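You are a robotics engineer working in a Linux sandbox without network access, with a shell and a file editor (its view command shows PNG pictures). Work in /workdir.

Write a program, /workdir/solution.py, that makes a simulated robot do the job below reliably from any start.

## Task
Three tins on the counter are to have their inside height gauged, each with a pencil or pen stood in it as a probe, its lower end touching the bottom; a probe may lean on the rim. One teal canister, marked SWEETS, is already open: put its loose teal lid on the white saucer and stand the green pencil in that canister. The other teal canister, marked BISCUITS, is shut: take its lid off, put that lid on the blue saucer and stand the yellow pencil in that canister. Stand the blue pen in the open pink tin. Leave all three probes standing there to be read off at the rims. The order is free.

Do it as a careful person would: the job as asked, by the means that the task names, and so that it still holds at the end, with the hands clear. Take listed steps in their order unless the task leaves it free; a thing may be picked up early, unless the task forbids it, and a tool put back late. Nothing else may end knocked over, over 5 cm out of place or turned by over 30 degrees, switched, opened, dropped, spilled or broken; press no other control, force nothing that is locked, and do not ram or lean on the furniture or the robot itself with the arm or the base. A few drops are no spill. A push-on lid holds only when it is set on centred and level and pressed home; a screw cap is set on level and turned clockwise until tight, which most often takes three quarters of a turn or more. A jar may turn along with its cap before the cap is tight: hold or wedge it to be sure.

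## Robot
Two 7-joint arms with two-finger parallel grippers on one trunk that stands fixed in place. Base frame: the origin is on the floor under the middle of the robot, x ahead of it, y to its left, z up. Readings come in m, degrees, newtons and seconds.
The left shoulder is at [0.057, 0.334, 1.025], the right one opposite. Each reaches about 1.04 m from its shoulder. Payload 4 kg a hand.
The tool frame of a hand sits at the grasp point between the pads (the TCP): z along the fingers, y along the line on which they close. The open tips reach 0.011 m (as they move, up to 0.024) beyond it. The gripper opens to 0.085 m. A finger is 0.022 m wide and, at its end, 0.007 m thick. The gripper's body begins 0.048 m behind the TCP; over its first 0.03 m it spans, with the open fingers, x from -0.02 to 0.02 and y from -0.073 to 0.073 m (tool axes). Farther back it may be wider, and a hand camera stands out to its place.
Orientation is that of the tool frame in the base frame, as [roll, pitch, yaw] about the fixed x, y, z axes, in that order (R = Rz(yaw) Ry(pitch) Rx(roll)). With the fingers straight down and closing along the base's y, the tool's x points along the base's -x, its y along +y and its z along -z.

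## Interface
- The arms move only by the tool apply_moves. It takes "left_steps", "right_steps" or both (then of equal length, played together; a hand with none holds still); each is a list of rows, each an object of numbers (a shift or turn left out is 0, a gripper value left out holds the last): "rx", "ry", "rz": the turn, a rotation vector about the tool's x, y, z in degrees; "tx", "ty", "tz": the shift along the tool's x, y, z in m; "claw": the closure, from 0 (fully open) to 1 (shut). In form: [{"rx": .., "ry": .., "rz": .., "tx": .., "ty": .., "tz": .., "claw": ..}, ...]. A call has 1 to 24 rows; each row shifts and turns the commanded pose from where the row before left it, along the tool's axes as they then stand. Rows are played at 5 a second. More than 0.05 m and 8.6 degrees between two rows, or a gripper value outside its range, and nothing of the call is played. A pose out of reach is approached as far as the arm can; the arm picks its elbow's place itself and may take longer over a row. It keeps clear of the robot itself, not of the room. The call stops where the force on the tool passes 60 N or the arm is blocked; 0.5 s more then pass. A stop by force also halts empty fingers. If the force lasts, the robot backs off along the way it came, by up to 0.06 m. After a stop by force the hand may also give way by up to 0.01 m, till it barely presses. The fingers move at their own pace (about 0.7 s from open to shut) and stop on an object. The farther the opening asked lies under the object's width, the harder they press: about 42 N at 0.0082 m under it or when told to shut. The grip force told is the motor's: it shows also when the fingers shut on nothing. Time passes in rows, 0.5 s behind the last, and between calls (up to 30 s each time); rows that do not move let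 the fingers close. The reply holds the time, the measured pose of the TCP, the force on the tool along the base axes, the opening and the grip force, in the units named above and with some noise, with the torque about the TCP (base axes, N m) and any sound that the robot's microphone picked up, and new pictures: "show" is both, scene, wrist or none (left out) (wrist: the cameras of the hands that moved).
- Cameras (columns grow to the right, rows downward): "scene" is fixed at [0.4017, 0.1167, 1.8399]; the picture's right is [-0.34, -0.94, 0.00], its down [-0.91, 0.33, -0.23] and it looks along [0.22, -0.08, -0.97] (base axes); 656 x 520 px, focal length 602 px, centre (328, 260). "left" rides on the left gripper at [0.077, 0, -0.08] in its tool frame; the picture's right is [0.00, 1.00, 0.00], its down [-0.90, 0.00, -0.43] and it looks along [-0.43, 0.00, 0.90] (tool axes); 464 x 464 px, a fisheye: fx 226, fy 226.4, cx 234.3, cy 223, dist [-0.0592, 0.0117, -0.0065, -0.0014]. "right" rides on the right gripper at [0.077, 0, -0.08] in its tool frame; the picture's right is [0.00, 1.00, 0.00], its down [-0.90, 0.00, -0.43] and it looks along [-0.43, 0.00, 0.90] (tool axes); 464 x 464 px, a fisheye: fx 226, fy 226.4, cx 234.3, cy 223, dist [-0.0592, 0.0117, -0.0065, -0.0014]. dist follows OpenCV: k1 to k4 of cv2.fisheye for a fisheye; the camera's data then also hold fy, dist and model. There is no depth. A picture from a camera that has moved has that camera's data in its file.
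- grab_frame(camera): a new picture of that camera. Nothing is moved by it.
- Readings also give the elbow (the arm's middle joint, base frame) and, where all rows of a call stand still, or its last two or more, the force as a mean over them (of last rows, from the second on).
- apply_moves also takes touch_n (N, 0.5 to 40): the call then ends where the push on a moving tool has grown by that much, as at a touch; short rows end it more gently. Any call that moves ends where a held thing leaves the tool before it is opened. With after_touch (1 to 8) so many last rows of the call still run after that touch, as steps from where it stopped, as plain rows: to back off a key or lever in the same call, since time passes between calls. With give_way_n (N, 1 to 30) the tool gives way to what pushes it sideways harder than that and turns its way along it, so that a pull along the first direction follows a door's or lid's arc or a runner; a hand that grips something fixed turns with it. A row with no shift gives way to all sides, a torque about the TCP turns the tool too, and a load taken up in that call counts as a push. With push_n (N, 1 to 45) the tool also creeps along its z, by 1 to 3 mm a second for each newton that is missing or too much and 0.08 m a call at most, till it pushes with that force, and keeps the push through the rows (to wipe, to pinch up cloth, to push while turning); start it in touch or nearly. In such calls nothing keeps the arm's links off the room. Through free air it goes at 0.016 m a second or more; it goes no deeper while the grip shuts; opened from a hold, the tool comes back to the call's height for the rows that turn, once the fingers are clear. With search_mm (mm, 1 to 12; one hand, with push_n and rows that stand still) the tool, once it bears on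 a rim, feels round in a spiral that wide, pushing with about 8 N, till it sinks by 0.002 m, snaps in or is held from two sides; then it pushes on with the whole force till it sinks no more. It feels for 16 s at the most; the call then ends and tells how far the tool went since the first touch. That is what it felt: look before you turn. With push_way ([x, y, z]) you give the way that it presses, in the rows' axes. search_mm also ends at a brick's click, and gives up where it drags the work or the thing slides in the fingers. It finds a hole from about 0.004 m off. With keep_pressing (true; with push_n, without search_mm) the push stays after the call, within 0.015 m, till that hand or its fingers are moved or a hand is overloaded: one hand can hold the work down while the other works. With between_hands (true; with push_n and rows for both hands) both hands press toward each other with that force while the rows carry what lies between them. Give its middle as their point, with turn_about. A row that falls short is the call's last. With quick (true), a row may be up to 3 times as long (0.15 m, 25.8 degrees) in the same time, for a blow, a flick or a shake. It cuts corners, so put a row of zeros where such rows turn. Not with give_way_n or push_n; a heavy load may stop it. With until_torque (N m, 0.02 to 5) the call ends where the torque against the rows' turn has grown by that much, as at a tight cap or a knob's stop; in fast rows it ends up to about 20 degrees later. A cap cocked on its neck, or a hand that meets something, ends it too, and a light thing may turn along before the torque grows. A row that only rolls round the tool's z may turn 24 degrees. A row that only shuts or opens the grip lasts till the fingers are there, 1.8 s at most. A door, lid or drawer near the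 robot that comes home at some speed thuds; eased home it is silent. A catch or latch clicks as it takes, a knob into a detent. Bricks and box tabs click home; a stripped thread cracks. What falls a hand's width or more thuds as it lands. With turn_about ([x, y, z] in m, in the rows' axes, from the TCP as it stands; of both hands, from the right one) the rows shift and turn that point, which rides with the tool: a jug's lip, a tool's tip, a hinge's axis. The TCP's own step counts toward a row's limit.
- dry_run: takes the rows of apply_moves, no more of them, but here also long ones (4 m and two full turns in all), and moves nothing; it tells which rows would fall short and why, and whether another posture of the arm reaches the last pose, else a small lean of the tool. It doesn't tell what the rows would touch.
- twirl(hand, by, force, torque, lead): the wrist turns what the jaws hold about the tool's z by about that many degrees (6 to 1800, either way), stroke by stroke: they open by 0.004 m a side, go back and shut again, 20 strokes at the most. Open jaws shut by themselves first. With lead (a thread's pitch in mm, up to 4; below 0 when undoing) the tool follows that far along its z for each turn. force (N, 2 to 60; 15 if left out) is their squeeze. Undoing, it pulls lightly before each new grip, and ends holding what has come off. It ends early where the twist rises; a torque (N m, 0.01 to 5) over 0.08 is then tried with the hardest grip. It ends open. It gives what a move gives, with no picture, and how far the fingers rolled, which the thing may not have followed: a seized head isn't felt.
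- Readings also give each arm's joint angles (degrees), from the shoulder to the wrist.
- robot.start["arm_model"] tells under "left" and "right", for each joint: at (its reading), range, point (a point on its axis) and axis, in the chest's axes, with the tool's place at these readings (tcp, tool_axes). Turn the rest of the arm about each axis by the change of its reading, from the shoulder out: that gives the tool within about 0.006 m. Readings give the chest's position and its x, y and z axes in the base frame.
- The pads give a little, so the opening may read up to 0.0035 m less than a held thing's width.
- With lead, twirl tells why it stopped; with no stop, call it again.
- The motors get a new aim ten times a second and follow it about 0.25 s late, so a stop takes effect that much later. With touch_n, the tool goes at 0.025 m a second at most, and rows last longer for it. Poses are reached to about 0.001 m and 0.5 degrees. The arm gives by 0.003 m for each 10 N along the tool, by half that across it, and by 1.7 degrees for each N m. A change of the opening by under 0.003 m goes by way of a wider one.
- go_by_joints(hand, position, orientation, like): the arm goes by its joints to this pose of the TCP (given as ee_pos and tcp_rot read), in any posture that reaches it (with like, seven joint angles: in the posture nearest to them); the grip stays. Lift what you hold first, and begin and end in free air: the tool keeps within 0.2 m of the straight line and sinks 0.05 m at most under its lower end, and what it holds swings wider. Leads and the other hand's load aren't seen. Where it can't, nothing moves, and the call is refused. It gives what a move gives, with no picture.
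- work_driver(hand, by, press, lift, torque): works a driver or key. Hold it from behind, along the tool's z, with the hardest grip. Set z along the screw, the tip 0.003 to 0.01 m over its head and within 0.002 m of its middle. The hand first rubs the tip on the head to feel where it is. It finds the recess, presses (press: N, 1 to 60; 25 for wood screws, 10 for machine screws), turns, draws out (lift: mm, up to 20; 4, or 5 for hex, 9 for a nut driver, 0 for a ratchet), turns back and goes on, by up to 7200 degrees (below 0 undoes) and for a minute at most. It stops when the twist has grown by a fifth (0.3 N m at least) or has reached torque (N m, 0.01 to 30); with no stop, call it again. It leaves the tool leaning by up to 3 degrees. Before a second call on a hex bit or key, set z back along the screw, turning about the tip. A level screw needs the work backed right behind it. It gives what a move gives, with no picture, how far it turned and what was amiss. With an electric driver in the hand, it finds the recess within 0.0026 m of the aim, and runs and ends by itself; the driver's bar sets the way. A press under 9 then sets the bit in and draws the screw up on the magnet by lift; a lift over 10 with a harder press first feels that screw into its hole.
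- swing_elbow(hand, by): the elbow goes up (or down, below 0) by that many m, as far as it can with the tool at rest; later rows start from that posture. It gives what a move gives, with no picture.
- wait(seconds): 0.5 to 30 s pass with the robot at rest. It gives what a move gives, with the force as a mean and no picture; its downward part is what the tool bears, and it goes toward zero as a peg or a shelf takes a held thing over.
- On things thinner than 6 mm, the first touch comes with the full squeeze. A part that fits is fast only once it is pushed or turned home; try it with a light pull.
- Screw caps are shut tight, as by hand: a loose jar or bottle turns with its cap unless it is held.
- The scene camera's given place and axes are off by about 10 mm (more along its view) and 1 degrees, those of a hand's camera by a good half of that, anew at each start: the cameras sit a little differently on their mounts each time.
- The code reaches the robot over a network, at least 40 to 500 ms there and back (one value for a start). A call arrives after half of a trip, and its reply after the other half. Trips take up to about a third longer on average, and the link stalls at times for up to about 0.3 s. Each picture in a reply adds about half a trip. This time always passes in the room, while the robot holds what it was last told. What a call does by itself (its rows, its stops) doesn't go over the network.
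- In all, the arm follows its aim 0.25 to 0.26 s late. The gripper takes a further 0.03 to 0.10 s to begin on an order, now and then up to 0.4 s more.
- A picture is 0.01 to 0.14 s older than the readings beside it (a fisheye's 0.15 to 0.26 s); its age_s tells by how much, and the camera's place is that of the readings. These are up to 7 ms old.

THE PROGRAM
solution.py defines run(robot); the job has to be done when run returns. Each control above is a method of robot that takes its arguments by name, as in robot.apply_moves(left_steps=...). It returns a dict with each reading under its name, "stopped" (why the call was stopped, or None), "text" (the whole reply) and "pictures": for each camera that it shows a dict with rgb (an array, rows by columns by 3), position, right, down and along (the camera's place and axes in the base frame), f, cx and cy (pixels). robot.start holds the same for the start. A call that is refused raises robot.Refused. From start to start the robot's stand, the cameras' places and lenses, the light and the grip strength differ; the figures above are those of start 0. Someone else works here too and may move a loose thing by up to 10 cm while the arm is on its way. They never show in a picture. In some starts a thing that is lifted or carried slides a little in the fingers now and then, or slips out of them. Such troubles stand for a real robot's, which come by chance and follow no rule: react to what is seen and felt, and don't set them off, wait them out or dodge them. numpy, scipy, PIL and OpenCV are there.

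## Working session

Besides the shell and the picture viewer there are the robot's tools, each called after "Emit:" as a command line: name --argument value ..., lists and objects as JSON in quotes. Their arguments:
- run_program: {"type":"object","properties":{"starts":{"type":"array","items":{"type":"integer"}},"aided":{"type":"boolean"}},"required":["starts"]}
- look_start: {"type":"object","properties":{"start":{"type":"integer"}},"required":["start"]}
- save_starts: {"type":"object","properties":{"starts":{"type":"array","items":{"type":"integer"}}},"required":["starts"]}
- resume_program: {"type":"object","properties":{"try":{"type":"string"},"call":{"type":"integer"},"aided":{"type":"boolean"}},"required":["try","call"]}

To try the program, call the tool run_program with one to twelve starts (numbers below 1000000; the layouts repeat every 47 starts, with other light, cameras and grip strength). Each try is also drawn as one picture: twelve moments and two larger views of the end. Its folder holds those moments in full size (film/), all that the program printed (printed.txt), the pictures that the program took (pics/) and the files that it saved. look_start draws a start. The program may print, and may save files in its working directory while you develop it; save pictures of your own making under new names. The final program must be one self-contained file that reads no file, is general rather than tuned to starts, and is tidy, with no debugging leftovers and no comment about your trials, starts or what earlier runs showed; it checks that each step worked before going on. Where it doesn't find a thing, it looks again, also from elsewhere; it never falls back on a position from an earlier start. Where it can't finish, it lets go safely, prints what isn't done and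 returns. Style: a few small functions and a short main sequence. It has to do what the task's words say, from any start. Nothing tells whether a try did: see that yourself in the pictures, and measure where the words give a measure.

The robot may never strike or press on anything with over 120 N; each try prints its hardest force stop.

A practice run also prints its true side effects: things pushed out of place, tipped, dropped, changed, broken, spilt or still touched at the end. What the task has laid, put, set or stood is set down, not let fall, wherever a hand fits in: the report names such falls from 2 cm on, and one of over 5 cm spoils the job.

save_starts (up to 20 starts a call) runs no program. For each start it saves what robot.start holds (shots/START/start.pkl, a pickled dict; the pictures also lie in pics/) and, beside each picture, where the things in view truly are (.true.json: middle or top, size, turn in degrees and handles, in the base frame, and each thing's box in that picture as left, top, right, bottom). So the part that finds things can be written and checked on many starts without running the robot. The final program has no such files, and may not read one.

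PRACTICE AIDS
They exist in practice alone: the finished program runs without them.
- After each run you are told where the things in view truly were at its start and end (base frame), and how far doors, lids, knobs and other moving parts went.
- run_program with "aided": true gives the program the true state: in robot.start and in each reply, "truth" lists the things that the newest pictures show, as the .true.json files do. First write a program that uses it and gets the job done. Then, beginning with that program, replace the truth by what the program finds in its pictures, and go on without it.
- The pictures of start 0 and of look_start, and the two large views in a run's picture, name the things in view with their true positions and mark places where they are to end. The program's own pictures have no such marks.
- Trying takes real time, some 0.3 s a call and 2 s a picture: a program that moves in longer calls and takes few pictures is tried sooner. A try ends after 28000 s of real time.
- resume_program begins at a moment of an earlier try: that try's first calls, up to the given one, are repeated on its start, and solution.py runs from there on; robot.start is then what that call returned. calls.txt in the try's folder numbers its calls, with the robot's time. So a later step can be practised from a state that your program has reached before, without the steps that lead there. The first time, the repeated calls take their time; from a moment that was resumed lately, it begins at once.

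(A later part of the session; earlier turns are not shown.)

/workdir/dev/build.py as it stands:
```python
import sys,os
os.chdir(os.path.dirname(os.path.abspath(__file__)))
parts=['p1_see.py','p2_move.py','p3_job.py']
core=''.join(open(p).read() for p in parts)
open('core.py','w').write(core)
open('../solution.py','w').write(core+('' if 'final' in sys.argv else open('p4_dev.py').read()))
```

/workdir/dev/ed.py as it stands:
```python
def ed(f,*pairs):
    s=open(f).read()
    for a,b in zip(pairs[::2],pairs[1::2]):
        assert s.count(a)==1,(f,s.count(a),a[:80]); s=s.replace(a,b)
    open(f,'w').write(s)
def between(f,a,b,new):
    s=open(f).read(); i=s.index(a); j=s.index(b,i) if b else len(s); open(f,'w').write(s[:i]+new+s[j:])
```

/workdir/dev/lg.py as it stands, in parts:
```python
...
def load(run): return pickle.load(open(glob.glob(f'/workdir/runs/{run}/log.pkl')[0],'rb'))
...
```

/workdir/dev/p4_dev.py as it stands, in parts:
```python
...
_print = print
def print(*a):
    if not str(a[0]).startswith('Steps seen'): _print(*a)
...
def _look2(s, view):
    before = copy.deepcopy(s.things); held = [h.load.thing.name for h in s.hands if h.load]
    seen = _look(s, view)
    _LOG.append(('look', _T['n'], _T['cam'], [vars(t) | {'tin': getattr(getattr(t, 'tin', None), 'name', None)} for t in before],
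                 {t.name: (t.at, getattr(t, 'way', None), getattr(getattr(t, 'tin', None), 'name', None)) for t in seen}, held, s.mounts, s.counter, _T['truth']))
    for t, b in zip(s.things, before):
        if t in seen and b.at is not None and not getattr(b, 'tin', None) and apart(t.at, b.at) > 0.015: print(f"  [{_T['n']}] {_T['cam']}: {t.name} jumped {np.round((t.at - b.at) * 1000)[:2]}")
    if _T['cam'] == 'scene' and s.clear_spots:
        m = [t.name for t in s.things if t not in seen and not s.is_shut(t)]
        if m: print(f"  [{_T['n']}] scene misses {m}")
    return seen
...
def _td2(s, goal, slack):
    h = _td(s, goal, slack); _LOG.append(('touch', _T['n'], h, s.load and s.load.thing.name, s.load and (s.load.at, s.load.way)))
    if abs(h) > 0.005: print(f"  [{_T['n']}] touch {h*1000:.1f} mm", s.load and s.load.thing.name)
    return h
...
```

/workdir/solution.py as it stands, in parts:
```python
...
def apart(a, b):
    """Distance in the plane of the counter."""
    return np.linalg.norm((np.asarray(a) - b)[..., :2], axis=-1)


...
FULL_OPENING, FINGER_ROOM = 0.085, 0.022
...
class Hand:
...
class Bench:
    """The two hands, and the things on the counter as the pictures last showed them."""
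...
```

Emit:
run_program --starts '[18,20,28,29,30,31,32,33,34,35,36,37]' --aided true

```text
start 18: the program ran to its end; ended at 462 s after 235 calls; force stops 0; side effects: none; picture: runs/016_start18/film.png
truly, at the start (base frame, m): canister middle [0.74, 0.14, 0.835], turned -90.0 degrees; pencil middle [0.57, 0.06, 0.764], turned 0.0 degrees; pencil middle [0.57, -0.13, 0.764], turned 0.0 degrees; jar top [0.71, -0.18, 0.764], turned -90.0 degrees; pen middle [0.56, -0.03, 0.765], turned 0.0 degrees; tea top [0.75, -0.02, 0.764], turned -90.0 degrees; lid middle [0.57, -0.28, 0.782], turned -90.0 degrees; saucer top [0.66, -0.41, 0.766], turned -90.0 degrees; lid middle [0.74, 0.14, 0.918], turned -90.0 degrees; saucer top [0.65, 0.33, 0.766], turned -90.0 degrees; canister middle [0.71, -0.18, 0.835], turned -90.0 degrees; saucer middle [0.65, 0.33, 0.77], turned -90.0 degrees
truly, at the end (base frame, m): canister middle [0.74, 0.14, 0.835], turned -90.0 degrees; pencil middle [0.761, 0.134, 0.847], turned 175.0 degrees; pencil middle [0.733, -0.175, 0.847], turned -165.0 degrees; jar top [0.71, -0.18, 0.764], turned -90.0 degrees; pen middle [0.766, -0.004, 0.831], turned -129.0 degrees; tea top [0.75, -0.02, 0.764], turned -90.0 degrees; lid middle [0.662, -0.411, 0.794], turned -104.0 degrees; saucer top [0.66, -0.41, 0.766], turned -90.0 degrees; lid middle [0.65, 0.33, 0.794], turned -74.0 degrees; saucer top [0.65, 0.33, 0.766], turned -90.0 degrees; open mango pouch middle [0.61, 0.705, 0.768]; saucer middle [0.66, -0.41, 0.77], turned -90.0 degrees
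truly, parts that move: sealer timer dial turns from 0 (shut) to 180 (open) degrees: 0 at the start, 0 to 0 on the way, 0 at the end; sealer arm turns from -24 (shut) to 0 (open) degrees: -24 at the start, -24 to -24 on the way, -24 at the end; kitchen scale tare button slides from 0 (shut) to 2 (open) mm: -0 at the start, -0 to -0 on the way, -0 at the end; left stock cupboard door turns from 0 (shut) to 108 (open) degrees: 0 at the start, 0 to 0 on the way, 0 at the end
[54] SWEETS lid; [88] BISCUITS lid; [122] blue pen; [160] green pencil; [198] yellow pencil; end [235] t=462 cpu=26

start 20: the program ran to its end; ended at 558 s after 323 calls; force stops 0; side effects: none; picture: runs/016_start20/film.png
truly, at the start (base frame, m): canister middle [0.79, 0.19, 0.835], turned -90.0 degrees; pencil middle [0.62, 0.11, 0.764], turned 0.0 degrees; pencil middle [0.62, -0.08, 0.764], turned 0.0 degrees; pen middle [0.61, 0.02, 0.765], turned 0.0 degrees; tea top [0.8, 0.03, 0.764], turned -90.0 degrees; lid middle [0.62, -0.23, 0.782], turned -90.0 degrees; saucer top [0.71, -0.36, 0.766], turned -90.0 degrees; lid middle [0.79, 0.19, 0.918], turned -90.0 degrees; saucer top [0.7, 0.38, 0.766], turned -90.0 degrees; canister middle [0.76, -0.13, 0.835], turned -90.0 degrees
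truly, at the end (base frame, m): canister middle [0.79, 0.189, 0.835], turned -90.0 degrees; pencil middle [0.812, 0.184, 0.847], turned 168.0 degrees; pencil middle [0.782, -0.125, 0.847], turned -167.0 degrees; jar top [0.76, -0.13, 0.764], turned -90.0 degrees; pen middle [0.817, 0.019, 0.832], turned 158.0 degrees; lid middle [0.712, -0.362, 0.794], turned -103.0 degrees; saucer top [0.711, -0.36, 0.766], turned -90.0 degrees; lid middle [0.7, 0.378, 0.794], turned -73.0 degrees; saucer top [0.7, 0.38, 0.766], turned -90.0 degrees; open mango pouch middle [0.66, 0.755, 0.768]
truly, parts that move: sealer timer dial turns from 0 (shut) to 180 (open) degrees: 0 at the start, 0 to 0 on the way, 0 at the end; sealer arm turns from -24 (shut) to 0 (open) degrees: -24 at the start, -24 to -24 on the way, -24 at the end; kitchen scale tare button slides from 0 (shut) to 2 (open) mm: -0 at the start, -0 to -0 on the way, -0 at the end; left stock cupboard door turns from 0 (shut) to 108 (open) degrees: 0 at the start, 0 to 0 on the way, 0 at the end
  [54] scene misses ['yellow pencil']
[61] SWEETS lid; Setback: the SWEETS lid slipped out of the fingers.
  [80] scene misses ['SWEETS lid', 'yellow pencil']
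[87] SWEETS lid;   [121] scene misses ['yellow pencil']
[128] BISCUITS lid;   [162] scene misses ['yellow pencil']
[169] blue pen; Setback: the fingers missed the blue pen.
  [188] scene: blue pen jumped [ 45. -31.]
  [188] scene misses ['yellow pencil']
[195] blue pen;   [221] touch -5.6 mm blue pen
  [233] scene misses ['yellow pencil']
[240] green pencil;   [262] left: yellow pencil jumped [25.  3.]
  [278] scene misses ['yellow pencil']
  [281] left: yellow pencil jumped [-26.   0.]
[285] yellow pencil; end [323] t=558 cpu=40

start 28: the program ran to its end; ended at 388 s after 235 calls; force stops 0; side effects: none; picture: runs/016_start28/film.png
truly, at the start (base frame, m): canister middle [0.74, 0.14, 0.835], turned -90.0 degrees; pencil middle [0.57, 0.06, 0.764], turned 0.0 degrees; pencil middle [0.57, -0.13, 0.764], turned 0.0 degrees; jar top [0.71, -0.18, 0.764], turned -90.0 degrees; pen middle [0.56, -0.03, 0.765], turned 0.0 degrees; tea top [0.75, -0.02, 0.764], turned -90.0 degrees; lid middle [0.57, -0.28, 0.782], turned -90.0 degrees; saucer top [0.66, -0.41, 0.766], turned -90.0 degrees; lid middle [0.74, 0.14, 0.918], turned -90.0 degrees; saucer top [0.65, 0.33, 0.766], turned -90.0 degrees; canister middle [0.71, -0.18, 0.835], turned -90.0 degrees; saucer middle [0.65, 0.33, 0.77], turned -90.0 degrees; tea tin middle [0.75, -0.02, 0.816], turned -90.0 degrees
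truly, at the end (base frame, m): canister middle [0.74, 0.139, 0.835], turned -90.0 degrees; pencil middle [0.762, 0.135, 0.847], turned 162.0 degrees; pencil middle [0.733, -0.174, 0.847], turned -170.0 degrees; jar top [0.71, -0.18, 0.764], turned -90.0 degrees; pen middle [0.766, -0.005, 0.831], turned -129.0 degrees; tea top [0.75, -0.02, 0.764], turned -90.0 degrees; lid middle [0.662, -0.411, 0.794], turned -104.0 degrees; saucer top [0.66, -0.41, 0.766], turned -90.0 degrees; lid middle [0.651, 0.33, 0.794], turned -74.0 degrees; saucer top [0.65, 0.33, 0.766], turned -90.0 degrees; open mango pouch middle [0.61, 0.705, 0.768]; saucer middle [0.66, -0.41, 0.77], turned -90.0 degrees
truly, parts that move: sealer timer dial turns from 0 (shut) to 180 (open) degrees: 0 at the start, 0 to 0 on the way, 0 at the end; sealer arm turns from -24 (shut) to 0 (open) degrees: -24 at the start, -24 to -24 on the way, -24 at the end; kitchen scale tare button slides from 0 (shut) to 2 (open) mm: -0 at the start, -0 to -0 on the way, -0 at the end; left stock cupboard door turns from 0 (shut) to 108 (open) degrees: 0 at the start, 0 to 0 on the way, 0 at the end
[54] SWEETS lid; [88] BISCUITS lid; [122] blue pen; [160] green pencil; [198] yellow pencil;   [224] touch -5.4 mm yellow pencil
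end [235] t=388 cpu=27

start 29: the program ran to its end; ended at 447 s after 235 calls; force stops 0; side effects: none; picture: runs/016_start29/film.png
truly, at the start (base frame, m): canister middle [0.74, 0.19, 0.835], turned -90.0 degrees; pencil middle [0.57, 0.11, 0.764], turned 0.0 degrees; pencil middle [0.57, -0.08, 0.764], turned 0.0 degrees; jar top [0.71, -0.13, 0.764], turned -90.0 degrees; pen middle [0.56, 0.02, 0.765], turned 0.0 degrees; tea top [0.75, 0.03, 0.764], turned -90.0 degrees; lid middle [0.57, -0.23, 0.782], turned -90.0 degrees; saucer top [0.66, -0.36, 0.766], turned -90.0 degrees; lid middle [0.74, 0.19, 0.918], turned -90.0 degrees; saucer top [0.65, 0.38, 0.766], turned -90.0 degrees; canister middle [0.71, -0.13, 0.835], turned -90.0 degrees
truly, at the end (base frame, m): canister middle [0.74, 0.19, 0.835], turned -90.0 degrees; pencil middle [0.763, 0.185, 0.847], turned 166.0 degrees; jar top [0.74, 0.19, 0.764], turned -90.0 degrees; pencil middle [0.732, -0.123, 0.847], turned -166.0 degrees; jar top [0.71, -0.13, 0.764], turned -90.0 degrees; pen middle [0.767, 0.019, 0.832], turned 151.0 degrees; tea top [0.75, 0.03, 0.764], turned -90.0 degrees; lid middle [0.661, -0.363, 0.794], turned -104.0 degrees; saucer top [0.66, -0.36, 0.766], turned -90.0 degrees; lid middle [0.65, 0.38, 0.794], turned -74.0 degrees; saucer top [0.65, 0.38, 0.766], turned -90.0 degrees; open mango pouch middle [0.61, 0.755, 0.768]; saucer middle [0.65, 0.38, 0.77], turned -90.0 degrees; saucer middle [0.66, -0.36, 0.77], turned -90.0 degrees
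truly, parts that move: sealer timer dial turns from 0 (shut) to 180 (open) degrees: 0 at the start, 0 to 0 on the way, 0 at the end; sealer arm turns from -24 (shut) to 0 (open) degrees: -24 at the start, -24 to -24 on the way, -24 at the end; kitchen scale tare button slides from 0 (shut) to 2 (open) mm: -0 at the start, -0 to -0 on the way, -0 at the end; left stock cupboard door turns from 0 (shut) to 108 (open) degrees: 0 at the start, 0 to 0 on the way, 0 at the end
[54] SWEETS lid; [88] BISCUITS lid; [122] blue pen; [160] green pencil; [198] yellow pencil;   [224] touch -5.0 mm yellow pencil
end [235] t=447 cpu=27

start 30: the program ran to its end; ended at 488 s after 263 calls; force stops 0; side effects: none; picture: runs/016_start30/film.png
truly, at the start (base frame, m): canister middle [0.79, 0.19, 0.835], turned -90.0 degrees; pencil middle [0.62, 0.11, 0.764], turned 0.0 degrees; pencil middle [0.62, -0.08, 0.764], turned 0.0 degrees; jar top [0.76, -0.13, 0.764], turned -90.0 degrees; pen middle [0.61, 0.02, 0.765], turned 0.0 degrees; tea top [0.8, 0.03, 0.764], turned -90.0 degrees; lid middle [0.62, -0.23, 0.782], turned -90.0 degrees; saucer top [0.71, -0.36, 0.766], turned -90.0 degrees; lid middle [0.79, 0.19, 0.918], turned -90.0 degrees; saucer top [0.7, 0.38, 0.766], turned -90.0 degrees; canister middle [0.76, -0.13, 0.835], turned -90.0 degrees
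truly, at the end (base frame, m): canister middle [0.791, 0.189, 0.835], turned -90.0 degrees; pencil middle [0.813, 0.184, 0.847], turned 171.0 degrees; jar top [0.791, 0.189, 0.764], turned -90.0 degrees; pencil middle [0.781, -0.123, 0.847], turned -174.0 degrees; jar top [0.76, -0.13, 0.764], turned -90.0 degrees; pen middle [0.816, 0.017, 0.832], turned 156.0 degrees; tea top [0.8, 0.03, 0.764], turned -90.0 degrees; lid middle [0.71, -0.359, 0.794], turned -104.0 degrees; saucer top [0.71, -0.36, 0.766], turned -90.0 degrees; lid middle [0.7, 0.378, 0.794], turned -75.0 degrees; saucer top [0.7, 0.38, 0.766], turned -90.0 degrees; open mango pouch middle [0.66, 0.755, 0.768]
truly, parts that move: sealer timer dial turns from 0 (shut) to 180 (open) degrees: 0 at the start, 0 to 0 on the way, 0 at the end; sealer arm turns from -24 (shut) to 0 (open) degrees: -24 at the start, -24 to -24 on the way, -24 at the end; kitchen scale tare button slides from 0 (shut) to 2 (open) mm: -0 at the start, -0 to -0 on the way, -0 at the end; left stock cupboard door turns from 0 (shut) to 108 (open) degrees: 0 at the start, 0 to 0 on the way, 0 at the end
  [53] scene: blue saucer jumped [ -4. -30.]
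  [53] scene: blue saucer jumped [ 3. 30.]
[54] SWEETS lid; [88] BISCUITS lid; [122] blue pen;   [148] touch -5.8 mm blue pen
[160] green pencil; Setback: the green pencil slipped out of the fingers.
  [181] scene misses ['green pencil']
[188] green pencil; [225] yellow pencil;   [252] touch -6.2 mm yellow pencil
end [263] t=488 cpu=32

start 31: the program ran to its end; ended at 432 s after 235 calls; force stops 0; side effects: none; picture: runs/016_start31/film.png
truly, at the start (base frame, m): canister middle [0.74, 0.24, 0.835], turned -90.0 degrees; pencil middle [0.57, 0.16, 0.764], turned 0.0 degrees; jar top [0.74, 0.24, 0.764], turned -90.0 degrees; pencil middle [0.57, -0.03, 0.764], turned 0.0 degrees; jar top [0.71, -0.08, 0.764], turned -90.0 degrees; pen middle [0.56, 0.07, 0.765], turned 0.0 degrees; tea top [0.75, 0.08, 0.764], turned -90.0 degrees; lid middle [0.57, -0.18, 0.782], turned -90.0 degrees; saucer top [0.66, -0.31, 0.766], turned -90.0 degrees; lid middle [0.74, 0.24, 0.918], turned -90.0 degrees; saucer top [0.65, 0.43, 0.766], turned -90.0 degrees; canister middle [0.71, -0.08, 0.835], turned -90.0 degrees; saucer middle [0.65, 0.43, 0.77], turned -90.0 degrees; saucer middle [0.66, -0.31, 0.77], turned -90.0 degrees; tea tin middle [0.75, 0.08, 0.816], turned -90.0 degrees
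truly, at the end (base frame, m): canister middle [0.74, 0.24, 0.835], turned -90.0 degrees; pencil middle [0.762, 0.234, 0.847], turned 171.0 degrees; jar top [0.74, 0.24, 0.764], turned -90.0 degrees; pencil middle [0.73, -0.07, 0.847], turned -161.0 degrees; jar top [0.71, -0.08, 0.764], turned -90.0 degrees; pen middle [0.767, 0.07, 0.832], turned 160.0 degrees; tea top [0.75, 0.08, 0.764], turned -90.0 degrees; lid middle [0.66, -0.312, 0.794], turned -104.0 degrees; saucer top [0.66, -0.31, 0.766], turned -90.0 degrees; lid middle [0.653, 0.429, 0.794], turned -73.0 degrees; saucer top [0.65, 0.43, 0.766], turned -90.0 degrees; saucer middle [0.65, 0.43, 0.77], turned -90.0 degrees; open mango pouch middle [0.61, 0.805, 0.768]
truly, parts that move: sealer timer dial turns from 0 (shut) to 180 (open) degrees: 0 at the start, 0 to 0 on the way, 0 at the end; sealer arm turns from -24 (shut) to 0 (open) degrees: -24 at the start, -24 to -24 on the way, -24 at the end; kitchen scale tare button slides from 0 (shut) to 2 (open) mm: -0 at the start, -0 to -0 on the way, -0 at the end; left stock cupboard door turns from 0 (shut) to 108 (open) degrees: 0 at the start, 0 to 0 on the way, 0 at the end
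[54] SWEETS lid; [88] BISCUITS lid; [122] blue pen; [159] green pencil; [197] yellow pencil;   [224] touch -5.5 mm yellow pencil
end [235] t=431 cpu=29

start 32: the program ran to its end; ended at 543 s after 296 calls; force stops 0; side effects: none; picture: runs/016_start32/film.png
truly, at the start (base frame, m): canister middle [0.69, 0.19, 0.835], turned -90.0 degrees; pencil middle [0.52, 0.11, 0.764], turned 0.0 degrees; pencil middle [0.52, -0.08, 0.764], turned 0.0 degrees; jar top [0.66, -0.13, 0.764], turned -90.0 degrees; pen middle [0.51, 0.02, 0.765], turned 0.0 degrees; tea top [0.7, 0.03, 0.764], turned -90.0 degrees; lid middle [0.52, -0.23, 0.782], turned -90.0 degrees; saucer top [0.61, -0.36, 0.766], turned -90.0 degrees; lid middle [0.69, 0.19, 0.918], turned -90.0 degrees; saucer top [0.6, 0.38, 0.766], turned -90.0 degrees; canister middle [0.66, -0.13, 0.835], turned -90.0 degrees; tea tin middle [0.7, 0.03, 0.816], turned -90.0 degrees; saucer middle [0.6, 0.38, 0.77], turned -90.0 degrees; saucer middle [0.61, -0.36, 0.77], turned -90.0 degrees; thank-you card middle [0.76, -0.16, 0.761], turned -95.0 degrees
truly, at the end (base frame, m): canister middle [0.69, 0.189, 0.835], turned -90.0 degrees; pencil middle [0.713, 0.185, 0.847], turned 168.0 degrees; jar top [0.69, 0.189, 0.764], turned -90.0 degrees; pencil middle [0.682, -0.124, 0.847], turned -162.0 degrees; jar top [0.66, -0.13, 0.764], turned -90.0 degrees; pen middle [0.718, 0.016, 0.831], turned 126.0 degrees; tea top [0.7, 0.03, 0.764], turned -90.0 degrees; lid middle [0.613, -0.363, 0.794], turned -106.0 degrees; saucer top [0.61, -0.36, 0.766], turned -90.0 degrees; lid middle [0.6, 0.38, 0.794], turned -72.0 degrees; saucer top [0.6, 0.38, 0.766], turned -90.0 degrees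; open mango pouch middle [0.56, 0.755, 0.768]; saucer middle [0.6, 0.38, 0.77], turned -90.0 degrees; kitchen scale tare button middle [0.746, 0.666, 0.779], slid to -0.0 (shut 0.0, open 0.002); saucer middle [0.61, -0.36, 0.77], turned -90.0 degrees; sealed nutmeg pouch middle [0.775, -0.585, 0.767]
truly, parts that move: sealer timer dial turns from 0 (shut) to 180 (open) degrees: 0 at the start, 0 to 0 on the way, 0 at the end; sealer arm turns from -24 (shut) to 0 (open) degrees: -24 at the start, -24 to -24 on the way, -24 at the end; kitchen scale tare button slides from 0 (shut) to 2 (open) mm: -0 at the start, -0 to -0 on the way, -0 at the end; left stock cupboard door turns from 0 (shut) to 108 (open) degrees: 0 at the start, 0 to 0 on the way, 0 at the end
[54] SWEETS lid; [88] BISCUITS lid; [122] blue pen; Setback: the fingers missed the blue pen.
  [141] scene: blue pen jumped [ 74. -63.]
[141] blue pen; [179] green pencil;   [217] scene misses ['green pencil']
[224] yellow pencil; Setback: the yellow pencil slipped out of the fingers.
  [245] scene misses ['green pencil', 'yellow pencil']
[252] yellow pencil;   [289] scene misses ['green pencil']
end [296] t=543 cpu=34

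start 33: the program ran to its end; ended at 450 s after 235 calls; force stops 0; side effects: none; picture: runs/016_start33/film.png
truly, at the start (base frame, m): canister middle [0.74, 0.14, 0.835], turned -90.0 degrees; pencil middle [0.57, 0.06, 0.764], turned 0.0 degrees; pencil middle [0.57, -0.13, 0.764], turned 0.0 degrees; jar top [0.71, -0.18, 0.764], turned -90.0 degrees; pen middle [0.56, -0.03, 0.765], turned 0.0 degrees; tea top [0.75, -0.02, 0.764], turned -90.0 degrees; lid middle [0.57, -0.28, 0.782], turned -90.0 degrees; saucer top [0.66, -0.41, 0.766], turned -90.0 degrees; lid middle [0.74, 0.14, 0.918], turned -90.0 degrees; saucer top [0.65, 0.33, 0.766], turned -90.0 degrees; saucer middle [0.65, 0.33, 0.77], turned -90.0 degrees; canister middle [0.71, -0.18, 0.835], turned -90.0 degrees; sealer timer dial middle [0.831, 0.22, 0.788], turned to 0.0 degrees (shut 0.0, open 180.0)
truly, at the end (base frame, m): canister middle [0.739, 0.14, 0.835], turned -90.0 degrees; pencil middle [0.761, 0.134, 0.847], turned 169.0 degrees; jar top [0.739, 0.14, 0.764], turned -90.0 degrees; pencil middle [0.732, -0.175, 0.847], turned -169.0 degrees; jar top [0.71, -0.18, 0.764], turned -90.0 degrees; pen middle [0.766, -0.004, 0.832], turned -130.0 degrees; tea top [0.75, -0.02, 0.764], turned -90.0 degrees; lid middle [0.66, -0.41, 0.794], turned -102.0 degrees; saucer top [0.66, -0.41, 0.766], turned -90.0 degrees; lid middle [0.65, 0.329, 0.794], turned -74.0 degrees; saucer top [0.65, 0.33, 0.766], turned -90.0 degrees; saucer middle [0.66, -0.41, 0.77], turned -90.0 degrees
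truly, parts that move: sealer timer dial turns from 0 (shut) to 180 (open) degrees: 0 at the start, 0 to 0 on the way, 0 at the end; sealer arm turns from -24 (shut) to 0 (open) degrees: -24 at the start, -24 to -24 on the way, -24 at the end; kitchen scale tare button slides from 0 (shut) to 2 (open) mm: -0 at the start, -0 to -0 on the way, -0 at the end; left stock cupboard door turns from 0 (shut) to 108 (open) degrees: 0 at the start, 0 to 0 on the way, 0 at the end
[54] SWEETS lid; [88] BISCUITS lid; [122] blue pen; [160] green pencil; [198] yellow pencil; end [235] t=449 cpu=24

start 34: the program ran to its end; ended at 430 s after 236 calls; force stops 0; side effects: none; picture: runs/016_start34/film.png
truly, at the start (base frame, m): canister middle [0.74, 0.19, 0.835], turned -90.0 degrees; pencil middle [0.57, 0.11, 0.764], turned 0.0 degrees; pencil middle [0.57, -0.08, 0.764], turned 0.0 degrees; pen middle [0.56, 0.02, 0.765], turned 0.0 degrees; tea top [0.75, 0.03, 0.764], turned -90.0 degrees; lid middle [0.57, -0.23, 0.782], turned -90.0 degrees; saucer top [0.66, -0.36, 0.766], turned -90.0 degrees; lid middle [0.74, 0.19, 0.918], turned -90.0 degrees; saucer top [0.65, 0.38, 0.766], turned -90.0 degrees; canister middle [0.71, -0.13, 0.835], turned -90.0 degrees; saucer middle [0.65, 0.38, 0.77], turned -90.0 degrees
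truly, at the end (base frame, m): canister middle [0.74, 0.19, 0.835], turned -90.0 degrees; pencil middle [0.764, 0.186, 0.847], turned 162.0 degrees; jar top [0.74, 0.19, 0.764], turned -90.0 degrees; pencil middle [0.73, -0.121, 0.847], turned -164.0 degrees; jar top [0.71, -0.13, 0.764], turned -90.0 degrees; pen middle [0.766, 0.018, 0.832], turned 150.0 degrees; tea top [0.75, 0.03, 0.764], turned -90.0 degrees; lid middle [0.66, -0.362, 0.794], turned -104.0 degrees; saucer top [0.66, -0.36, 0.766], turned -90.0 degrees; lid middle [0.65, 0.379, 0.794], turned -74.0 degrees; saucer top [0.65, 0.38, 0.766], turned -90.0 degrees; saucer middle [0.65, 0.38, 0.77], turned -90.0 degrees; saucer middle [0.66, -0.36, 0.77], turned -90.0 degrees
truly, parts that move: sealer timer dial turns from 0 (shut) to 180 (open) degrees: 0 at the start, 0 to 0 on the way, 0 at the end; sealer arm turns from -24 (shut) to 0 (open) degrees: -24 at the start, -24 to -24 on the way, -24 at the end; kitchen scale tare button slides from 0 (shut) to 2 (open) mm: -0 at the start, -0 to -0 on the way, -0 at the end; left stock cupboard door turns from 0 (shut) to 108 (open) degrees: 0 at the start, 0 to 0 on the way, 0 at the end
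[54] SWEETS lid; [88] BISCUITS lid; [122] blue pen;   [138] left: green pencil jumped [19.  1.]
  [160] scene: green pencil jumped [-19.  -0.]
[160] green pencil; [198] yellow pencil; end [236] t=430 cpu=26

start 35: the program ran to its end; ended at 454 s after 269 calls; force stops 0; side effects: none; picture: runs/016_start35/film.png
truly, at the start (base frame, m): canister middle [0.74, 0.24, 0.835], turned -90.0 degrees; pencil middle [0.57, 0.16, 0.764], turned 0.0 degrees; jar top [0.74, 0.24, 0.764], turned -90.0 degrees; pencil middle [0.57, -0.03, 0.764], turned 0.0 degrees; jar top [0.71, -0.08, 0.764], turned -90.0 degrees; pen middle [0.56, 0.07, 0.765], turned 0.0 degrees; tea top [0.75, 0.08, 0.764], turned -90.0 degrees; lid middle [0.57, -0.18, 0.782], turned -90.0 degrees; saucer top [0.66, -0.31, 0.766], turned -90.0 degrees; lid middle [0.74, 0.24, 0.918], turned -90.0 degrees; saucer top [0.65, 0.43, 0.766], turned -90.0 degrees; canister middle [0.71, -0.08, 0.835], turned -90.0 degrees; saucer middle [0.66, -0.31, 0.77], turned -90.0 degrees; tea tin middle [0.75, 0.08, 0.816], turned -90.0 degrees
truly, at the end (base frame, m): canister middle [0.74, 0.24, 0.835], turned -90.0 degrees; pencil middle [0.762, 0.237, 0.847], turned 169.0 degrees; pencil middle [0.729, -0.069, 0.847], turned -163.0 degrees; jar top [0.71, -0.08, 0.764], turned -90.0 degrees; pen middle [0.767, 0.069, 0.832], turned 154.0 degrees; tea top [0.75, 0.08, 0.764], turned -90.0 degrees; lid middle [0.661, -0.311, 0.794], turned -104.0 degrees; saucer top [0.66, -0.31, 0.766], turned -90.0 degrees; lid middle [0.65, 0.426, 0.794], turned -73.0 degrees; saucer top [0.65, 0.43, 0.766], turned -90.0 degrees; saucer middle [0.65, 0.43, 0.77], turned -90.0 degrees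; open mango pouch middle [0.61, 0.805, 0.768]
truly, parts that move: sealer timer dial turns from 0 (shut) to 180 (open) degrees: 0 at the start, 0 to 0 on the way, 0 at the end; sealer arm turns from -24 (shut) to 0 (open) degrees: -24 at the start, -24 to -24 on the way, -24 at the end; kitchen scale tare button slides from 0 (shut) to 2 (open) mm: -0 at the start, -0 to -0 on the way, -0 at the end; left stock cupboard door turns from 0 (shut) to 108 (open) degrees: 0 at the start, 0 to 0 on the way, 0 at the end
  [54] scene misses ['yellow pencil']
[61] SWEETS lid;   [95] scene misses ['yellow pencil']
[102] BISCUITS lid;   [136] scene misses ['yellow pencil']
[143] blue pen;   [169] touch -6.1 mm blue pen
  [180] scene misses ['yellow pencil']
[187] green pencil;   [224] scene misses ['yellow pencil']
[231] yellow pencil; end [269] t=454 cpu=39

start 36: the program ran to its end; ended at 401 s after 234 calls; force stops 0; side effects: none; picture: runs/016_start36/film.png
truly, at the start (base frame, m): canister middle [0.69, 0.19, 0.835], turned -90.0 degrees; pencil middle [0.52, 0.11, 0.764], turned 0.0 degrees; pencil middle [0.52, -0.08, 0.764], turned 0.0 degrees; jar top [0.66, -0.13, 0.764], turned -90.0 degrees; pen middle [0.51, 0.02, 0.765], turned 0.0 degrees; tea top [0.7, 0.03, 0.764], turned -90.0 degrees; lid middle [0.52, -0.23, 0.782], turned -90.0 degrees; saucer top [0.61, -0.36, 0.766], turned -90.0 degrees; lid middle [0.69, 0.19, 0.918], turned -90.0 degrees; saucer top [0.6, 0.38, 0.766], turned -90.0 degrees; canister middle [0.66, -0.13, 0.835], turned -90.0 degrees; tea tin middle [0.7, 0.03, 0.816], turned -90.0 degrees; saucer middle [0.61, -0.36, 0.77], turned -90.0 degrees; saucer middle [0.6, 0.38, 0.77], turned -90.0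 degrees
truly, at the end (base frame, m): canister middle [0.69, 0.191, 0.835], turned -90.0 degrees; pencil middle [0.713, 0.187, 0.847], turned 165.0 degrees; jar top [0.69, 0.191, 0.764], turned -90.0 degrees; pencil middle [0.682, -0.124, 0.847], turned -163.0 degrees; jar top [0.66, -0.13, 0.764], turned -90.0 degrees; pen middle [0.716, 0.017, 0.832], turned 152.0 degrees; tea top [0.7, 0.03, 0.764], turned -90.0 degrees; lid middle [0.615, -0.361, 0.794], turned -106.0 degrees; saucer top [0.61, -0.36, 0.766], turned -89.0 degrees; lid middle [0.6, 0.378, 0.794], turned -72.0 degrees; saucer top [0.6, 0.38, 0.766], turned -90.0 degrees; saucer middle [0.6, 0.38, 0.77], turned -90.0 degrees; kitchen scale tare button middle [0.746, 0.666, 0.779], slid to -0.0 (shut 0.0, open 0.002); saucer middle [0.61, -0.36, 0.77], turned -89.0 degrees; sealed nutmeg pouch middle [0.775, -0.585, 0.767]
truly, parts that move: sealer timer dial turns from 0 (shut) to 180 (open) degrees: 0 at the start, 0 to 0 on the way, 0 at the end; sealer arm turns from -24 (shut) to 0 (open) degrees: -24 at the start, -24 to -24 on the way, -24 at the end; kitchen scale tare button slides from 0 (shut) to 2 (open) mm: -0 at the start, -0 to -0 on the way, -0 at the end; left stock cupboard door turns from 0 (shut) to 108 (open) degrees: 0 at the start, 0 to 0 on the way, 0 at the end
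[54] SWEETS lid; [88] BISCUITS lid; [122] blue pen; [159] green pencil; [197] yellow pencil; end [234] t=401 cpu=28

start 37: the program ran to its end; ended at 546 s after 289 calls; force stops 0; side effects: none; picture: runs/016_start37/film.png
truly, at the start (base frame, m): canister middle [0.74, 0.14, 0.835], turned -90.0 degrees; pencil middle [0.57, 0.06, 0.764], turned 0.0 degrees; pencil middle [0.57, -0.13, 0.764], turned 0.0 degrees; jar top [0.71, -0.18, 0.764], turned -90.0 degrees; pen middle [0.56, -0.03, 0.765], turned 0.0 degrees; tea top [0.75, -0.02, 0.764], turned -90.0 degrees; lid middle [0.57, -0.28, 0.782], turned -90.0 degrees; saucer top [0.66, -0.41, 0.766], turned -90.0 degrees; lid middle [0.74, 0.14, 0.918], turned -90.0 degrees; saucer top [0.65, 0.33, 0.766], turned -90.0 degrees; canister middle [0.71, -0.18, 0.835], turned -90.0 degrees
truly, at the end (base frame, m): canister middle [0.74, 0.14, 0.835], turned -90.0 degrees; pencil middle [0.762, 0.134, 0.847], turned 171.0 degrees; jar top [0.74, 0.14, 0.764], turned -90.0 degrees; pencil middle [0.732, -0.174, 0.847], turned -173.0 degrees; jar top [0.71, -0.18, 0.764], turned -90.0 degrees; pen middle [0.767, -0.004, 0.832], turned -130.0 degrees; tea top [0.75, -0.02, 0.764], turned -90.0 degrees; lid middle [0.662, -0.411, 0.794], turned -102.0 degrees; saucer top [0.66, -0.41, 0.766], turned -90.0 degrees; lid middle [0.65, 0.33, 0.794], turned -75.0 degrees; saucer top [0.65, 0.33, 0.766], turned -90.0 degrees; open mango pouch middle [0.61, 0.705, 0.768]; saucer middle [0.66, -0.41, 0.77], turned -90.0 degrees
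truly, parts that move: sealer timer dial turns from 0 (shut) to 180 (open) degrees: 0 at the start, 0 to 0 on the way, 0 at the end; sealer arm turns from -24 (shut) to 0 (open) degrees: -24 at the start, -24 to -24 on the way, -24 at the end; kitchen scale tare button slides from 0 (shut) to 2 (open) mm: -0 at the start, -0 to -0 on the way, -0 at the end; left stock cupboard door turns from 0 (shut) to 108 (open) degrees: 0 at the start, 0 to 0 on the way, 0 at the end
  [54] scene misses ['green pencil']
[61] SWEETS lid;   [95] scene misses ['green pencil']
[102] BISCUITS lid;   [136] scene misses ['green pencil']
[143] blue pen;   [181] scene misses ['green pencil']
[188] green pencil; Setback: the fingers missed the green pencil.
  [207] scene misses ['green pencil']
  [210] left: green pencil jumped [29. 46.]
[214] green pencil; [252] yellow pencil; end [289] t=545 cpu=37
```

```bash
cd /workdir/dev; python3 lg.py 016_start20 61 88 t | cut -c1-260 | grep -v "seen\|go_by" | head -24; python3 slips.py '015*' '016*' | grep -v grip
```

```text
61 l [1] t 101.9 [0.48 0.6  1.1 ] [-173   -7  -16] w 0.0851 F [1.0, 0.3, -0.5] J [-39  19  -9  75   3  77  46]  
63 r [19] t 106.6 [ 0.613 -0.232  0.883] [-180  -30   10] w 0.0854 F [0.6, -0.1, 0.5] J [  6  30  -6 111  15  10 -14]  
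64 grab_frame {'camera': 'right'} [('pencil', [0.62, 0.11, 0.764], 0.0, 0), ('pencil', [0.62, -0.08, 0.764], 0.0, 0), ('pen', [0.61, 0.02, 0.765], 0.0, 0), ('lid', [0.62, -0.23, 0.782], -90.0, 0), ('lid', [0.79, 0.19, 0.918], -90.0, 0)]
65 r [1] t 108.7 [ 0.613 -0.232  0.883] [180 -30  10] w 0.0442 F [0.0, 0.8, -0.3] J [  6  30  -6 111  15  10 -14]  
67 r [5] t 110.6 [ 0.613 -0.233  0.836] [-180  -30   10] w 0.0442 F [0.3, -0.3, -0.6] J [  8  35  -2 113  15   2 -14]  
68 r [1] t 111.5 [ 0.614 -0.234  0.836] [-180  -30   10] w 0.0442 F [0.1, -0.7, 0.0] J [  8  35  -2 113  15   2 -14]  
69 r [4, 3] t 113.0 [ 0.612 -0.233  0.82 ] [180 -30  10] w 0.0442 F [0.0, -1.1, 0.3] J [ 10  37   0 114  15   0 -14]  
70 r [9, 2.5] t 115.5 [ 0.612 -0.234  0.812] [180 -30  10] w 0.0442 F [-0.6, 0.7, 0.1] J [ 10  38   1 114  15  -2 -14]  
   ('touch', 70, np.float64(-2.435565298219977e-05), None, None)
71 r [1] t 116.8 [ 0.612 -0.233  0.813] [180 -30  10] w 0.0213 F [-1.1, 0.0, 2.8] J [ 10  38   1 114  15  -2 -14]  
72 r [4] t 118.3 [ 0.613 -0.232  0.832] [180 -30  10] w 0.019 F [0.6, 0.6, 0.4] J [  9  35  -1 113  15   2 -14]  
74 r [8] t 119.5 [ 0.613 -0.233  0.832] [180 -30  10] w 0.0 F [-0.9, 0.6, 0.0] J [  9  35  -1 113  15   2 -14] stopped in row 2 (right hand): the held thing left 
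75 r [1] t 121.2 [ 0.612 -0.232  0.832] [180 -30  10] w 0.0445 F [0.0, 0.0, 0.2] J [  9  35  -1 113  15   2 -14]  
77 r [21] t 126.3 [ 0.48  -0.6    1.099] [173  -7  15] w 0.0445 F [0.0, -0.7, 0.3] J [-39  18  -8  75   3  76  46]  
79 r [1] t 128.5 [ 0.48 -0.6   1.1 ] [173  -7  15] w 0.085 F [0.7, 0.5, 0.5] J [-39  18  -8  75   3  76  46]  
80 grab_frame {'camera': 'scene'} [('pencil', [0.62, 0.11, 0.764], 0.0, 0), ('pencil', [0.62, -0.08, 0.764], 0.0, 0), ('pen', [0.61, 0.02, 0.765], 0.0, 0), ('lid', [0.619, -0.231, 0.782], -89.0, 0), ('lid', [0.79, 0.19, 0.918], -90.0, 0)]
82 l [19] t 135.1 [0.64  0.122 1.048] [-176  -20  -26] w 0.0851 F [0.2, -0.1, -0.4] J [ 11  30 -17  71  13  61  -4]  
83 grab_frame {'camera': 'left'} [('pencil', [0.62, 0.11, 0.764], 0.0, 0), ('pencil', [0.62, -0.08, 0.764], 0.0, 0), ('pen', [0.61, 0.02, 0.765], 0.0, 0), ('lid', [0.619, -0.231, 0.782], -89.0, 0), ('lid', [0.79, 0.19, 0.918], -90.0, 0)]
85 l [19] t 140.7 [0.478 0.598 1.101] [-173   -7  -16] w 0.0851 F [-0.2, -0.6, 0.1] J [-39  18  -8  75   2  77  46]  
87 l [1] t 142.6 [0.48 0.6  1.1 ] [-173   -7  -16] w 0.0851 F [-0.8, 0.9, 0.4] J [-40  19 -10  75   3  77  46]  
015_start18 223 r w 0.0117 F 44.1 dt 1.7 at [ 0.49 -0.03  0.81] [180.  15. 178.]  -> [([0.54, -0.031, 0.764], -2.0)]
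015_start18 598 l w 0.0075 F 44.4 dt 8.0 at [0.57 0.06 0.95] [-179.  -60.  -18.] row 24 -> [([0.595, 0.061, 0.764], 107.0)]
015_start20 137 l w 0.0119 F 33.2 dt 5.3 at [ 0.59 -0.02  0.86] [-140.  -10.  -97.] row 15 -> [([0.623, 0.002, 0.764], 52.0)]
015_start20 207 r w 0.0074 F 33.7 dt 6.6 at [ 0.6  -0.03  0.9 ] [139. -21.  81.] row 21 -> [([0.631, -0.074, 0.764], -66.0)]
015_start27 137 l w 0.0114 F 43.7 dt 5.9 at [ 0.5  -0.02  0.89] [-140.  -25.  -86.] row 17 -> [([0.537, -0.004, 0.764], 68.0)]
016_start30 175 r w 0.0076 F 37.3 dt 6.9 at [ 0.61 -0.03  0.91] [141. -25.  76.] row 22 -> [([0.625, -0.078, 0.764], -73.0)]
016_start32 239 l w 0.0076 F 25.7 dt 7.4 at [0.52 0.11 0.95] [-180.  -60.  -13.] row 24 -> [([0.543, 0.101, 0.764], 108.0)]
```

```bash
cd /workdir/dev; cat > p5_drop.py <<'E'


# ---- dev harness: lets go of each thing once at a random moment, to exercise the recovery
_play = Hand.play; _take = Hand.take; _H = {'rng': None, 'left': None, 'done': set()}
def _take2(s, thing):
    if _H['rng'] is None: _H['rng'] = np.random.default_rng(int(s.robot.start['pictures']['scene']['rgb'].sum()))
    _H['left'] = None; _take(s, thing)
    if thing.name not in _H['done'] and _H['rng'].random() < (0.8 if 'BISC' in thing.name else 0.5):
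        _H['left'] = int(_H['rng'].integers(5, 15) if isinstance(thing, Lid) else _H['rng'].integers(24, 41))
    _H['done'].add(thing.name)
def _play2(s, rows, **options):
    if s.load and _H['left'] is not None and not options and 'claw' not in rows[0]:
        if _H['left'] < len(rows):
            k = min(_H['left'], 21); _H['left'] = None
            rows = rows[:k + 2]; rows[k] = rows[k] | {'claw': 1 - (s.load.width + 0.008) / FULL_OPENING}
            r = s.robot.apply_moves(**{f"{s.side}_steps": rows})
            _print(f"DROP at {np.round(r[s.side + '_ee_pos'], 2)}", end=' ')
            return _play(s, [{'claw': 1}])
        _H['left'] -= len(rows)
    return _play(s, rows, **options)
Hand.play = _play2; Hand.take = _take2
E
sed -i "s/else open('p4_dev.py').read()))/else open('p4_dev.py').read())+(open('p5_drop.py').read() if 'drop' in sys.argv else ''))/" build.py; python3 - <<'E'
from ed import *
ed('p4_dev.py',"""and apart(t.at, b.at) > 0.015: print""","""and apart(t.at, b.at) > 0.032: print""",
"""    if _T['cam'] == 'scene' and s.clear_spots:""","""    if 0 and _T['cam'] == 'scene' and s.clear_spots:""",
"if abs(h) > 0.005:","if abs(h) > 0.009:")
E
cat >> p4_dev.py <<'E'
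_survey = Bench.survey
def _survey2(s):
    m = _survey(s)
    if m: print(f"  [{_T['n']}] missing {[t.name for t in m]}")
    return m
Bench.survey = _survey2
E
python3 build.py drop; tail -3 ../solution.py
```

```text
        _H['left'] -= len(rows)
    return _play(s, rows, **options)
Hand.play = _play2; Hand.take = _take2
```

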